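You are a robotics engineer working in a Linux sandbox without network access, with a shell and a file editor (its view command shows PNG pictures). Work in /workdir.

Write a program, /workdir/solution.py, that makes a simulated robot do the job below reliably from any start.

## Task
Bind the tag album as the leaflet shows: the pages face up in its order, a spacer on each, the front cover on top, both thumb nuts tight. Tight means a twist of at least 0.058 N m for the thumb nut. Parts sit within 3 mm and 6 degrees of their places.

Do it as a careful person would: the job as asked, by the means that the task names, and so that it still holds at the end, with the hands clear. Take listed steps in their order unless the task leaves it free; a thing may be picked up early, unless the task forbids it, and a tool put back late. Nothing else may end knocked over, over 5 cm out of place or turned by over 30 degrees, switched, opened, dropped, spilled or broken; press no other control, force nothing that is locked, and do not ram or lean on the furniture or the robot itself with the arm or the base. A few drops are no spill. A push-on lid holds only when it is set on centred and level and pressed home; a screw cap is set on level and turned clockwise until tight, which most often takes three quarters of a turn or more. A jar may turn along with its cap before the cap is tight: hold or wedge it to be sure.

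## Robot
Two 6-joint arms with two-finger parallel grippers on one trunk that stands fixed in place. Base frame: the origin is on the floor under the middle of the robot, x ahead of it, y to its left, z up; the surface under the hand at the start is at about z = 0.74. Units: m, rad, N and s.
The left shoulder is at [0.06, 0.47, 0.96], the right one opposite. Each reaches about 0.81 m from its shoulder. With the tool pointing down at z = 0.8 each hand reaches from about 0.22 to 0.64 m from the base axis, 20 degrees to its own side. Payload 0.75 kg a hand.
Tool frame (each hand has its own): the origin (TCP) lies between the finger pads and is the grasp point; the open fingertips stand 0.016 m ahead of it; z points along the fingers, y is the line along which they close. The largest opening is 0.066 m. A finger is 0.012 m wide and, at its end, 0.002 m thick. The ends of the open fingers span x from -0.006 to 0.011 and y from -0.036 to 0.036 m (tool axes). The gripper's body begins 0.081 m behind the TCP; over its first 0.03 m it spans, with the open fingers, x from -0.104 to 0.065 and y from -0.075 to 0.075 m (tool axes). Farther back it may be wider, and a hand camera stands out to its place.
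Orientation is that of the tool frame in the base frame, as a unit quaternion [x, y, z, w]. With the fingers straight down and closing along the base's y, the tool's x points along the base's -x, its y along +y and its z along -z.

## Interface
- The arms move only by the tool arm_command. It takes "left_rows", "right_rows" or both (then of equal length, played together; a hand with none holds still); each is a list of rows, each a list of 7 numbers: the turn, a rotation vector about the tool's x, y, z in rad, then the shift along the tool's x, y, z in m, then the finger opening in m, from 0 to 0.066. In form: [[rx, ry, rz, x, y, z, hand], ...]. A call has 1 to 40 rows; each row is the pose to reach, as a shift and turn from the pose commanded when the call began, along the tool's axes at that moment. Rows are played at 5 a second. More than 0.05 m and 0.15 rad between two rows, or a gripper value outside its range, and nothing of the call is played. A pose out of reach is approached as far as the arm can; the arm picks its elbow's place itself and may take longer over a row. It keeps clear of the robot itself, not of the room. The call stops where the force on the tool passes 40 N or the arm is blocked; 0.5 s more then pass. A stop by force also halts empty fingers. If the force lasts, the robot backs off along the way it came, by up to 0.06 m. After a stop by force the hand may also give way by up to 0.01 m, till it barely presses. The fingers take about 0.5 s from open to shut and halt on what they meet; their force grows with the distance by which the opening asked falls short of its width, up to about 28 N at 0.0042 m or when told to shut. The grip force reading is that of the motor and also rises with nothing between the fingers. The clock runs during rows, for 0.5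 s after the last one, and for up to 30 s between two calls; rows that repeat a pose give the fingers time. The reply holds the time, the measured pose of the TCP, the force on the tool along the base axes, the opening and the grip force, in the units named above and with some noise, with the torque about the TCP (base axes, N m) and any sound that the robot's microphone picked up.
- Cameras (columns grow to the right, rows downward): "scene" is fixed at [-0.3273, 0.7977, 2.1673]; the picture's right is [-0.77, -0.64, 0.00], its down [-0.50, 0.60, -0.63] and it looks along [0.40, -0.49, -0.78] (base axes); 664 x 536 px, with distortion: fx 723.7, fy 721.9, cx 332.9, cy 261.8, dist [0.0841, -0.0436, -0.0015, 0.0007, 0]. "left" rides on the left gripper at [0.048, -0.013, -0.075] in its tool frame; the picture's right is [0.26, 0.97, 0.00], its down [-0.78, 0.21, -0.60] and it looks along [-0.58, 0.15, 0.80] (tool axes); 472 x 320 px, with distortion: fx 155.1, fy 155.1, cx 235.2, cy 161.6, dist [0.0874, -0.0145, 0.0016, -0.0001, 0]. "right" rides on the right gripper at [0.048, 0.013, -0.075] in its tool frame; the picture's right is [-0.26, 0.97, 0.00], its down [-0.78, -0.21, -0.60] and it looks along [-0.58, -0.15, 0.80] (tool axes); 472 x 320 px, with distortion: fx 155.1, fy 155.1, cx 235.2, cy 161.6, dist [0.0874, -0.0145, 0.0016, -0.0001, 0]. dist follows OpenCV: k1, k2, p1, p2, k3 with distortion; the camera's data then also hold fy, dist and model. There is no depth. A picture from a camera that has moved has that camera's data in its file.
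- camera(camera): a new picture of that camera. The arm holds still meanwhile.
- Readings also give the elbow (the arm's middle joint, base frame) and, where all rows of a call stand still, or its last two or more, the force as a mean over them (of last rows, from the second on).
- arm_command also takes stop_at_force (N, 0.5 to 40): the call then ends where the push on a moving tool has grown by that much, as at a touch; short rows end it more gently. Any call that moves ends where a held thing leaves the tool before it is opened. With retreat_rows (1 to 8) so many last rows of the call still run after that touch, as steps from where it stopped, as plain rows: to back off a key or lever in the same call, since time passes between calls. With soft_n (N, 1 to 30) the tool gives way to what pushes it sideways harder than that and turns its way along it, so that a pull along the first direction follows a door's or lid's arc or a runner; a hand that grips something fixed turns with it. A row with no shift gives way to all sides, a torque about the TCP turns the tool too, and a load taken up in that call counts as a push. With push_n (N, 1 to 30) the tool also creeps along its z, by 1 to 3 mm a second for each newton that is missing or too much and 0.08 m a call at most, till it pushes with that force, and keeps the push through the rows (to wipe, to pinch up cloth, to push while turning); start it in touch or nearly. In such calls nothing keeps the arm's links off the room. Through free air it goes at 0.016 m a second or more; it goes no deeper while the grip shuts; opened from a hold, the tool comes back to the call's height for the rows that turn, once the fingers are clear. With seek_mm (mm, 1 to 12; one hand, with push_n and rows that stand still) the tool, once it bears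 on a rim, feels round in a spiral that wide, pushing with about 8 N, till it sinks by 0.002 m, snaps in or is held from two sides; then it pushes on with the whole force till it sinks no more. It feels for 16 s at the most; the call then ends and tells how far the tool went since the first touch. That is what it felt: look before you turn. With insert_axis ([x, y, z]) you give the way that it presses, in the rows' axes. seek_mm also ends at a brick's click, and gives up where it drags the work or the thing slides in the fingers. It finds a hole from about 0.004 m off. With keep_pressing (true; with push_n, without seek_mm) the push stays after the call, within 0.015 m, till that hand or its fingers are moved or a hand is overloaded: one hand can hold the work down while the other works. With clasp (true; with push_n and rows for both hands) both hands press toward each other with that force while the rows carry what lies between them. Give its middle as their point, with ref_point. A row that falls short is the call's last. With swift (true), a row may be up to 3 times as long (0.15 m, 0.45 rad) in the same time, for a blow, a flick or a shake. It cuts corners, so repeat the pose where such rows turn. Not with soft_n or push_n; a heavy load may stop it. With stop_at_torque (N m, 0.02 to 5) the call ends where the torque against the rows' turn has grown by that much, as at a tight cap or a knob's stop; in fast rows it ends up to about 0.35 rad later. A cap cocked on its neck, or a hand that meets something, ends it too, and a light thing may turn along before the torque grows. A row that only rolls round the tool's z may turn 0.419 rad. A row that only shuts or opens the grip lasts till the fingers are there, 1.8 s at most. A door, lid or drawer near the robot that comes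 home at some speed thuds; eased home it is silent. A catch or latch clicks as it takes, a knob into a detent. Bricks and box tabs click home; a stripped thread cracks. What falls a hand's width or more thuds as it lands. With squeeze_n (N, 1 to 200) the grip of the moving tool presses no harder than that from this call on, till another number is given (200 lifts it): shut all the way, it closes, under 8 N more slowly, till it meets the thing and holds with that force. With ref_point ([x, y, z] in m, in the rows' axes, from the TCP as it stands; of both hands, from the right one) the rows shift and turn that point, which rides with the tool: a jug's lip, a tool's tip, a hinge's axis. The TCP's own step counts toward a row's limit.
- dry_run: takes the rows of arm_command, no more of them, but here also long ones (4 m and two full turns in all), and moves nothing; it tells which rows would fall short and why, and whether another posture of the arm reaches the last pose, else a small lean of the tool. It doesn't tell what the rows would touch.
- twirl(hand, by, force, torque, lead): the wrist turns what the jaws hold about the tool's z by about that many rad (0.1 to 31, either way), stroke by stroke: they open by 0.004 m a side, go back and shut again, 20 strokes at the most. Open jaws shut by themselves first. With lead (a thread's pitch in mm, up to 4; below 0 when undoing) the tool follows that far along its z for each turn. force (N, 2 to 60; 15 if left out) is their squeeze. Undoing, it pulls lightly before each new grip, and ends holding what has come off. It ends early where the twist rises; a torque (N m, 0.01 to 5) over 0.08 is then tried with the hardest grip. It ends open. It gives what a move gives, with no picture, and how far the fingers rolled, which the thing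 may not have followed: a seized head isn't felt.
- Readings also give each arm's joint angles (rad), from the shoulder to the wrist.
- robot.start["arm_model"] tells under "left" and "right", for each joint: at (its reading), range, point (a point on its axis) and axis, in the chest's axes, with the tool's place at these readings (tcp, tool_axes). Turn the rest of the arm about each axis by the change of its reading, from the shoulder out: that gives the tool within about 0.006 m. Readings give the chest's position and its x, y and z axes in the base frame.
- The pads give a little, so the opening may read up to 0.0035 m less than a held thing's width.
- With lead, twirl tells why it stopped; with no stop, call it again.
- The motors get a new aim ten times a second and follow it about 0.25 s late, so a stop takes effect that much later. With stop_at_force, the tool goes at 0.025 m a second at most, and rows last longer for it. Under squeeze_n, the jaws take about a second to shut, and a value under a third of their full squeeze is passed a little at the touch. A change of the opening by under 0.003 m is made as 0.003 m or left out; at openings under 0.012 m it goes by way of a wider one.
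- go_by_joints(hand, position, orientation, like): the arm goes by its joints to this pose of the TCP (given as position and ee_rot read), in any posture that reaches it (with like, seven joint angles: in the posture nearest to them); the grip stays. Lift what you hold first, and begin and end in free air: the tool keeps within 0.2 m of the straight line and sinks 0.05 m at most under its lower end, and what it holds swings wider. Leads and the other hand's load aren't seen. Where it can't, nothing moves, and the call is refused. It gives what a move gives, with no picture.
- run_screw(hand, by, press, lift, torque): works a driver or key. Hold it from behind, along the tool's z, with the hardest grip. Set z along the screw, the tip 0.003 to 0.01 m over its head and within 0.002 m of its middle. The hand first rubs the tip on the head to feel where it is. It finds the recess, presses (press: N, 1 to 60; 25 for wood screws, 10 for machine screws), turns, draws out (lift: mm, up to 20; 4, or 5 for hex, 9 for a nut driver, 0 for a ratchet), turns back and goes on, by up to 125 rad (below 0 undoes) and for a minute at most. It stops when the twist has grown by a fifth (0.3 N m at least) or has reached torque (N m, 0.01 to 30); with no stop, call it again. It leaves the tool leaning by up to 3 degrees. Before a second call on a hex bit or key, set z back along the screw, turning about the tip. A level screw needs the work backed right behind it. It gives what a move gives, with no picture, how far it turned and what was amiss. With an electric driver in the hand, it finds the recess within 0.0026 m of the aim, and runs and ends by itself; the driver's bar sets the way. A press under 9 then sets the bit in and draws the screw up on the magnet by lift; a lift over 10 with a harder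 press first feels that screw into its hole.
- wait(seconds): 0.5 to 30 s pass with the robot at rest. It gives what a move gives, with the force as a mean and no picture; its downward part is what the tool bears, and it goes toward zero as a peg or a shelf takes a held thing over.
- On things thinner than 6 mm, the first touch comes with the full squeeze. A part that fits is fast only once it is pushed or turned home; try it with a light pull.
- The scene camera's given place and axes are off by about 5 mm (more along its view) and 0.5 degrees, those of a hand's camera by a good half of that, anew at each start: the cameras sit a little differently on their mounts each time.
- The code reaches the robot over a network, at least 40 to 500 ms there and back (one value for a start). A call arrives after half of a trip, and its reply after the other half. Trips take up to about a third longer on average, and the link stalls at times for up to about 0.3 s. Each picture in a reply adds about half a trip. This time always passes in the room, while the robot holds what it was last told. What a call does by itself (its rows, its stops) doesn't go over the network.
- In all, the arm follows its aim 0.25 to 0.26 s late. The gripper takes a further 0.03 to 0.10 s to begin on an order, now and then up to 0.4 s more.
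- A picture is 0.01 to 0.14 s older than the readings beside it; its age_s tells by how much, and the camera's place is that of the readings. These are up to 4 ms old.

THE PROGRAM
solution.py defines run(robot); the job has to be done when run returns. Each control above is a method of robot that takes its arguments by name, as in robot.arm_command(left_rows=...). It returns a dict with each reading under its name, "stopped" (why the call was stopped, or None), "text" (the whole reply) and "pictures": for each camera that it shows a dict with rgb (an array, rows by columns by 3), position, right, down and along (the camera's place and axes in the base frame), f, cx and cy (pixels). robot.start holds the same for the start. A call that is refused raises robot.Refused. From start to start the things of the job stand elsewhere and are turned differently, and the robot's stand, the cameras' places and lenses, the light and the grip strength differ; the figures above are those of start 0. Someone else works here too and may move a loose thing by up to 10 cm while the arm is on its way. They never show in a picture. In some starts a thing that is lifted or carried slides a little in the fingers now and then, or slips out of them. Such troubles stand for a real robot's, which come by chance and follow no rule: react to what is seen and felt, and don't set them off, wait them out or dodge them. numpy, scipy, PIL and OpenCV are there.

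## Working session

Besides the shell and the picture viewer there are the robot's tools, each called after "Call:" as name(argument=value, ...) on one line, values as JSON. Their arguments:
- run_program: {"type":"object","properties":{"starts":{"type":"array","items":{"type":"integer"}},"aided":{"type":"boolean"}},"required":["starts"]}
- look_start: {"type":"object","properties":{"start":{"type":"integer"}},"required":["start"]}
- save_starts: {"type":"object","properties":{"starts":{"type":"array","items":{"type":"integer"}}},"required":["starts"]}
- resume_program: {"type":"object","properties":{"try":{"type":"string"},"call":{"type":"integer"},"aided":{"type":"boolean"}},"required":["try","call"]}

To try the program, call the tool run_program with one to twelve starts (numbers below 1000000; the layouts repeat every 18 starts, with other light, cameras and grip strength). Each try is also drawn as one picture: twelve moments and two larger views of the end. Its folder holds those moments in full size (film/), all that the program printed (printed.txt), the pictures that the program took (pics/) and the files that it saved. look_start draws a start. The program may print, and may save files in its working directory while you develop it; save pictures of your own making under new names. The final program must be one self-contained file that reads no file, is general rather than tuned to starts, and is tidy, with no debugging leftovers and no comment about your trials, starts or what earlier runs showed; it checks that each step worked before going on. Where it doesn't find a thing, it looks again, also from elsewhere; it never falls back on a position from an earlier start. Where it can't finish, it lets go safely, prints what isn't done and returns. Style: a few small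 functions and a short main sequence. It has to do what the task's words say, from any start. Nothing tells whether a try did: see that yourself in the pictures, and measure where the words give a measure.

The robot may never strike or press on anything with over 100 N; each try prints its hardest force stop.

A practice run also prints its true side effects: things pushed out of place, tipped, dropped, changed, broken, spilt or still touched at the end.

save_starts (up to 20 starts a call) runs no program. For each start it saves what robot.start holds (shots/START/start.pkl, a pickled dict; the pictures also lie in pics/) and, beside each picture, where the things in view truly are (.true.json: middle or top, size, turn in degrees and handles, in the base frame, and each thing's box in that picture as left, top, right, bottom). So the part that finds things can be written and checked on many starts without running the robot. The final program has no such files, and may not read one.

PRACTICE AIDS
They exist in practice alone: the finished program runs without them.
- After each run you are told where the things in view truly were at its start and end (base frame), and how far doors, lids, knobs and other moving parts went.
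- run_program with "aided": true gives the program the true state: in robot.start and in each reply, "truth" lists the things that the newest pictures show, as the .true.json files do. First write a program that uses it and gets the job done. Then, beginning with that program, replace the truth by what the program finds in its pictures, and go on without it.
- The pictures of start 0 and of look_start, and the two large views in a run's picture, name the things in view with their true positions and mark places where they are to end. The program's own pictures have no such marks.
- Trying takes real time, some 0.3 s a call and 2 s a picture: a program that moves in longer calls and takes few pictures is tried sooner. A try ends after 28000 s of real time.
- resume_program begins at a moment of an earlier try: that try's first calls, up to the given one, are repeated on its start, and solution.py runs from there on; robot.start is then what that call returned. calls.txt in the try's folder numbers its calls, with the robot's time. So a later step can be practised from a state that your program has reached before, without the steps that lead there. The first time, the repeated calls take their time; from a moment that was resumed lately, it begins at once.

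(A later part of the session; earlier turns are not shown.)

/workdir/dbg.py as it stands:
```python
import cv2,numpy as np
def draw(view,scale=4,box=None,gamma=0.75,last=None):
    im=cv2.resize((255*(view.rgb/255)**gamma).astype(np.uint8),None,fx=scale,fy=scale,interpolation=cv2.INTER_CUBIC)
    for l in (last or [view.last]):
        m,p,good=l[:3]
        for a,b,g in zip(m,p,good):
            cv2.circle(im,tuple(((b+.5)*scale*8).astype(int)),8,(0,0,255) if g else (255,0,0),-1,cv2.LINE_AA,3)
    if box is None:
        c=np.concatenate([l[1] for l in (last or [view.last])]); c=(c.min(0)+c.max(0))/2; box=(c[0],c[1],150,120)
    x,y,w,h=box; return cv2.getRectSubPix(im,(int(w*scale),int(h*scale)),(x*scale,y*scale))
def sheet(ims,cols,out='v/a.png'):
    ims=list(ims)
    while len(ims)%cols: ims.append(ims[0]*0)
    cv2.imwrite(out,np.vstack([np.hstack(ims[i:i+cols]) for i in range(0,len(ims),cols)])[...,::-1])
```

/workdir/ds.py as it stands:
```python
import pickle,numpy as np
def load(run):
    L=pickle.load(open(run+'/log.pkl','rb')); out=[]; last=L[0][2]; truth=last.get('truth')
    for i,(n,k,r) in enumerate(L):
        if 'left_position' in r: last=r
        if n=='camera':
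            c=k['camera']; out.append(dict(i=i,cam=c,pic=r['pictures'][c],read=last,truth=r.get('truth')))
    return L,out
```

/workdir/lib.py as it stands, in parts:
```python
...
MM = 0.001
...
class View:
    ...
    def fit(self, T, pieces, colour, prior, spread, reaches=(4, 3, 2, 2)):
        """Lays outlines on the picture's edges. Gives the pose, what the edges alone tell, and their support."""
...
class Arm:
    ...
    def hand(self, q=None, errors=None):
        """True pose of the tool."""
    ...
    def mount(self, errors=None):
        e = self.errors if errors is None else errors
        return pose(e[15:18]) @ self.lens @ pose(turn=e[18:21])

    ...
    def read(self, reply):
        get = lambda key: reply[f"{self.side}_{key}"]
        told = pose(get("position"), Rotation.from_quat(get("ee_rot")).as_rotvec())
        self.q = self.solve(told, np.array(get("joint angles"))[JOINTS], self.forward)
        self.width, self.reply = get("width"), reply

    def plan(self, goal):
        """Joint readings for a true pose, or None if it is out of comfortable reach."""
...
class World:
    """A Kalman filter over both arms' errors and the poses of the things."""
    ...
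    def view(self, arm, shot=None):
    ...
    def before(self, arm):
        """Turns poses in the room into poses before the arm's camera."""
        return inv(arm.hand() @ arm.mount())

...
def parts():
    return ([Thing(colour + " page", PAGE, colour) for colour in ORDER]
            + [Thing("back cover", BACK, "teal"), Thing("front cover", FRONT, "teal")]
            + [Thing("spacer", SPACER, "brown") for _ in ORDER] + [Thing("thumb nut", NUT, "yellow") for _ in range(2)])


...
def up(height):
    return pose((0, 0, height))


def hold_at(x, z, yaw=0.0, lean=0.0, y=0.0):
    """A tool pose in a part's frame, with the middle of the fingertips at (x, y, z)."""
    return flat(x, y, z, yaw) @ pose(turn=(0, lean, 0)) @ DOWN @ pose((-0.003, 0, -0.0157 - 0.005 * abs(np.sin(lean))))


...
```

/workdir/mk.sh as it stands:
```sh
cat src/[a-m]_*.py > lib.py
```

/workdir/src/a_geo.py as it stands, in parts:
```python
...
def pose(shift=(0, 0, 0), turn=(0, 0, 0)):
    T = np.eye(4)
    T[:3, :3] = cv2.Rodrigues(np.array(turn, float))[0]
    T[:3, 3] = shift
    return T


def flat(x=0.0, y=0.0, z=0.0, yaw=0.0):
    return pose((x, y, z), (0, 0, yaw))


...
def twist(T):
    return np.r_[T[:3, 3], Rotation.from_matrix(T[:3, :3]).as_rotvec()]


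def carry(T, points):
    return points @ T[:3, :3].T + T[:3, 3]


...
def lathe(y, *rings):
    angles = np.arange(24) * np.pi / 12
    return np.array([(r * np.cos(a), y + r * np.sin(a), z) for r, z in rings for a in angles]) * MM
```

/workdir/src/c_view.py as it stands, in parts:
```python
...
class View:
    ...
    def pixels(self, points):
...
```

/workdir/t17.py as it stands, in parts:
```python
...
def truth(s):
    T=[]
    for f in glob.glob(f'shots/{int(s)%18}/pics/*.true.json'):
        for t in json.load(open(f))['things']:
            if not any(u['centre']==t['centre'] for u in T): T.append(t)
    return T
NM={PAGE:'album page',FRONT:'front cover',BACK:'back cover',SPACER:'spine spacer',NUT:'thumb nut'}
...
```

View /workdir/v/a.png

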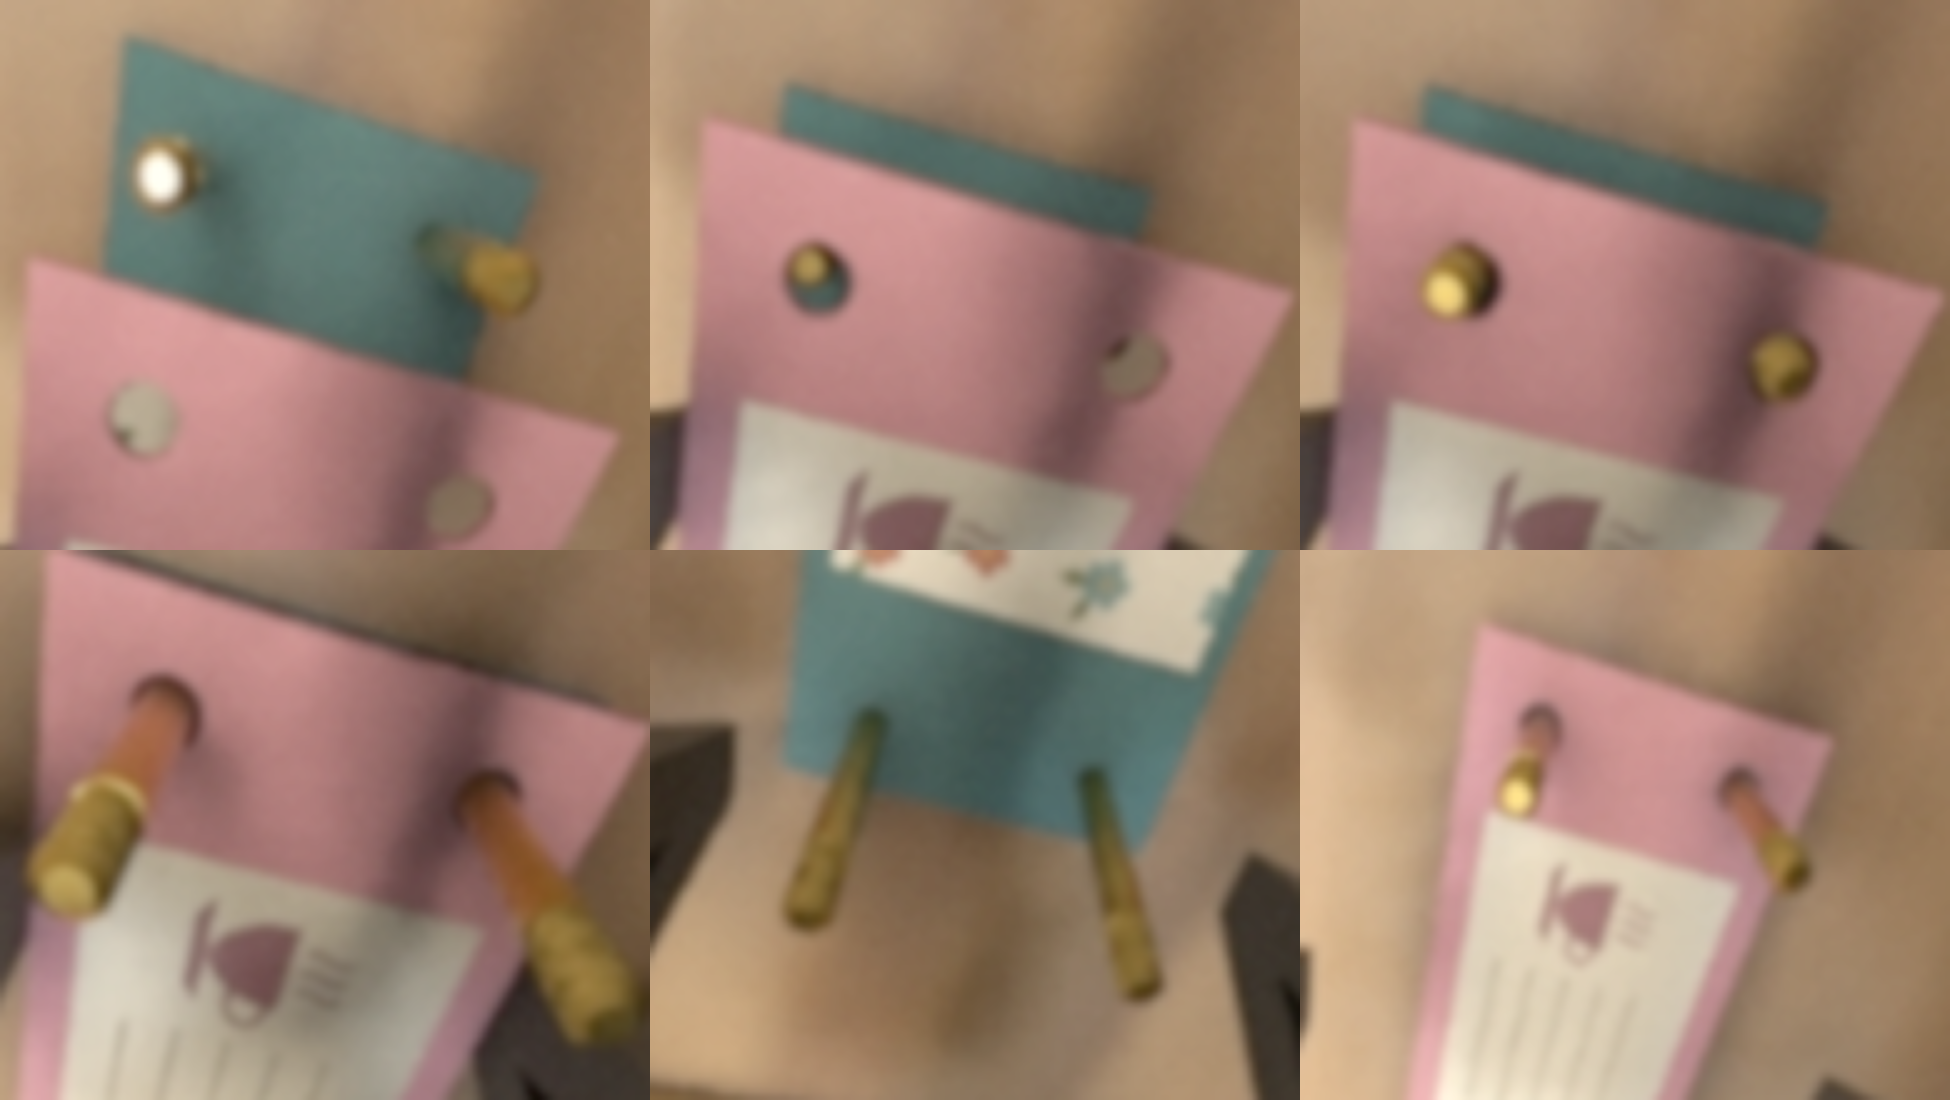

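```bash
cd /workdir; sh mk.sh; cat > t20.py <<'E'
from t17 import *
L,D=load('runs/008_start3')
class R: start=L[0][2]
W=World(R,parts()); sp,er,po,held=pickle.load(open('runs/008_start3/w.pkl','rb'))
a=W.arms[0]; a.errors=er[0]
for i in range(78,len(L)):
    n,k,r=L[i]
    if n=='arm_command':
        a.read(r); print(i,len(k['left_rows']),twist(inv(po[5])@a.hand()@held)*1e3,r['left_wrist_force'],r['clock'])
print(set((t['name']) for s in range(18) for t in truth(s)))
for s in range(18):
    for t in truth(s):
        if t['name'] not in NM.values() and 'leaf' not in t['name']: print(s,{k:v for k,v in t.items() if k!='box'})
    if s>5: break
E
python3 t20.py | cut -c1-250
```

```text
78 4 [16.5  1.8 59.2 -3.4  6.5 -7.1] [-5.1, 10.3, 0.9] 151.1
79 3 [18.4  0.7 55.9  5.7 -7.3  6.9] [-6.1, 10.5, -0.7] 152.4
81 3 [ 0.6 -0.5 58.1 -3.5  2.3  2.4] [-6.0, 11.1, 0.2] 154.2
82 3 [-0.3  0.4 57.4  2.2 -0.3 -3.5] [-5.7, 11.3, 1.1] 155.6
84 7 [-0.1  0.3 43.7  1.7 -0.6 -5.1] [1.3, -2.6, 2.8] 158.2
86 10 [-0.7 -1.1  8.2 -3.7  2.6  7.6] [0.3, -1.7, 6.8] 161.4
88 3 [-0.6 -1.7  8.4 -1.   5.6  9. ] [1.2, -2.1, 1.2] 164.2
89 8 [ 1.1 -0.3 65.4  2.5 -0.1  3. ] [-1.2, 2.2, -4.9] 166.6
{'thumb nut', 'leaflet', 'spine spacer', 'front cover', 'page board', 'cover board', 'back cover', 'album page'}
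0 {'name': 'page board', 'centre': [0.464, 0.266, 0.748], 'size': [0.24, 0.3, 0.016], 'yaw': -87.0, 'tilt': 0, 'foot_top_z': [0.74, 0.756]}
0 {'name': 'cover board', 'centre': [0.475, -0.295, 0.748], 'size': [0.24, 0.3, 0.016], 'yaw': -90.0, 'tilt': 0, 'foot_top_z': [0.74, 0.756]}
1 {'name': 'page board', 'centre': [0.428, 0.292, 0.748], 'size': [0.24, 0.3, 0.016], 'yaw': -73.0, 'tilt': 0, 'foot_top_z': [0.74, 0.756]}
1 {'name': 'cover board', 'centre': [0.434, -0.244, 0.748], 'size': [0.24, 0.3, 0.016], 'yaw': -88.0, 'tilt': 0, 'foot_top_z': [0.74, 0.756]}
2 {'name': 'page board', 'centre': [0.439, 0.303, 0.748], 'size': [0.24, 0.3, 0.016], 'yaw': -103.0, 'tilt': 0, 'foot_top_z': [0.74, 0.756]}
2 {'name': 'cover board', 'centre': [0.425, -0.245, 0.748], 'size': [0.24, 0.3, 0.016], 'yaw': -90.0, 'tilt': 0, 'foot_top_z': [0.74, 0.756]}
3 {'name': 'page board', 'centre': [0.414, 0.307, 0.748], 'size': [0.24, 0.3, 0.016], 'yaw': -87.0, 'tilt': 0, 'foot_top_z': [0.74, 0.756]}
3 {'name': 'cover board', 'centre': [0.425, -0.245, 0.748], 'size': [0.24, 0.3, 0.016], 'yaw': -90.0, 'tilt': 0, 'foot_top_z': [0.74, 0.756]}
4 {'name': 'page board', 'centre': [0.39, 0.263, 0.748], 'size': [0.24, 0.3, 0.016], 'yaw': -90.0, 'tilt': 0, 'foot_top_z': [0.74, 0.756]}
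4 {'name': 'cover board', 'centre': [0.395, -0.295, 0.748], 'size': [0.24, 0.3, 0.016], 'yaw': -86.0, 'tilt': 0, 'foot_top_z': [0.74, 0.756]}
5 {'name': 'cover board', 'centre': [0.475, -0.295, 0.748], 'size': [0.24, 0.3, 0.016], 'yaw': -90.0, 'tilt': 0, 'foot_top_z': [0.74, 0.756]}
5 {'name': 'page board', 'centre': [0.509, 0.271, 0.748], 'size': [0.24, 0.3, 0.016], 'yaw': -91.0, 'tilt': 0, 'foot_top_z': [0.74, 0.756]}
6 {'name': 'cover board', 'centre': [0.474, -0.341, 0.748], 'size': [0.24, 0.3, 0.016], 'yaw': -89.0, 'tilt': 0, 'foot_top_z': [0.74, 0.756]}
6 {'name': 'page board', 'centre': [0.502, 0.217, 0.748], 'size': [0.24, 0.3, 0.016], 'yaw': -86.0, 'tilt': 0, 'foot_top_z': [0.74, 0.756]}
```

```bash
cd /workdir; cat > t21.py <<'E'
from t17 import *
import pickle
for s in range(18):
    st=pickle.load(open(f'shots/{s}/start.pkl','rb'))
    class R: start=st
    W=World(R,parts()); out=[]
    for t in truth(s):
        if t['name'] not in NM.values(): continue
        c=t['centre']; yaw=np.radians(t['yaw']); n=t['name']
        T=flat(c[0],c[1],0.758,yaw)@pose((-0.0575*(n in('album page','front cover','back cover')),0,0))
        gs={'album page':[hold_at(0.025,-0.006)],'front cover':[hold_at(0.025,-0.006)],'back cover':[hold_at(0,0.012,y) for y in (0,np.pi)],'spine spacer':[hold_at(0,-0.005,y) for y in (0,np.pi)],'thumb nut':[hold_at(0,-0.005,y) for y in (0,np.pi)]}[n]
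        ok=any(a.plan(T@g) is not None and a.plan(up(0.07)@T@g) is not None for a in W.arms for g in gs)
        if not ok: out.append((n.split()[-1] if n!='front cover' and n!='back cover' else n,round(T[0,3],3),round(T[1,3],3),round(t['yaw'])))
    print(s,out)
E
python3 t21.py | sed 's/np.float64//g' | cut -c1-250
```

```text
0 [('back cover', (0.536), (0.072), -88), ('nut', (0.602), (-0.205), 90)]
1 [('nut', (0.545), (-0.132), -131)]
2 []
3 []
4 []
5 [('spacer', (0.607), (0.174), -91), ('nut', (0.602), (-0.205), 90)]
6 [('back cover', (0.482), (-0.006), -58), ('spacer', (0.608), (0.129), -86)]
7 []
8 [('back cover', (0.505), (0.047), -76), ('spacer', (0.582), (0.158), -88), ('nut', (0.602), (-0.205), 90)]
9 [('back cover', (0.432), (-0.004), -99)]
10 [('back cover', (0.538), (0.103), -123), ('spacer', (0.596), (0.206), -88), ('nut', (0.566), (-0.143), 25), ('nut', (0.618), (-0.148), -80)]
11 []
12 [('nut', (0.593), (-0.144), -90)]
13 [('back cover', (0.545), (-0.032), 173)]
14 [('nut', (0.558), (-0.135), 96)]
15 [('spacer', (0.578), (0.144), -99), ('nut', (0.602), (-0.205), 90)]
16 [('back cover', (0.48), (0.009), 65), ('nut', (0.559), (-0.147), -122), ('nut', (0.602), (-0.167), -33)]
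17 []
```

```bash
cd /workdir; cat > t22.py <<'E'
from t17 import *
L,D=load('runs/008_start3')
class R: start=L[0][2]
W=World(R,parts()); sp,er,po,held=pickle.load(open('runs/008_start3/w.pkl','rb'))
a=W.arms[0]; a.errors=er[0]
from scipy.optimize import least_squares
ims=[]
for k in (25,27,28,15,16,29):
    a.read(D[k]['read']); v=W.view(a,D[k]['pic'])
    T=W.before(a)@po[5]
    if k in(15,16): T=inv(a.mount())@inv(hold_at(0,0.025,np.pi))
    v.screens=[]
    pcs=[(lathe(y,(1.7,51),(2.5,50.2),(2.5,8)),1) for y in (-17,17)]
    f=v.fit(T,pcs,'brass',T,np.diag([.002,.002,.002,.01,.01,.03])**2,reaches=(6,4,3,2,2))
    print(k,twist(inv(T)@f[0])*1e3,f[3])
    c=(v.last[1].min(0)+v.last[1].max(0))/2
    im=draw(v,5,box=(c[0],c[1],130,90))
    for z in (50,45,40,35,30):
        for y in (-17,17):
            p=(v.pixels(carry(f[0],np.array([0,y,z])*MM))-c)*5+(325+2,225+2); cv2.circle(im,tuple(p.astype(int)),2,(0,255,0),-1)
    ims.append(im)
sheet(ims,3)
E
python3 t22.py
```

```text
25 [ -1.2  -1.8  -0.6 -13.8   9.4   4. ] 0.5952380952380952
27 [-0.4 -0.2 -1.9  0.5 -1.2 10.3] 0.3018867924528302
28 [-0.7 -0.9 -0.9  3.5 13.5  2.5] 0.7
15 [  1.5   2.2   2.4   4.9   1.5 -10.1] 0.922077922077922
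16 [ 0.9 -0.2  0.1 -3.2 -6.1 60.9] 0.7333333333333333
29 [-0.5  3.  -0.3 -0.8  4.1 16.4] 0.6904761904761905
```

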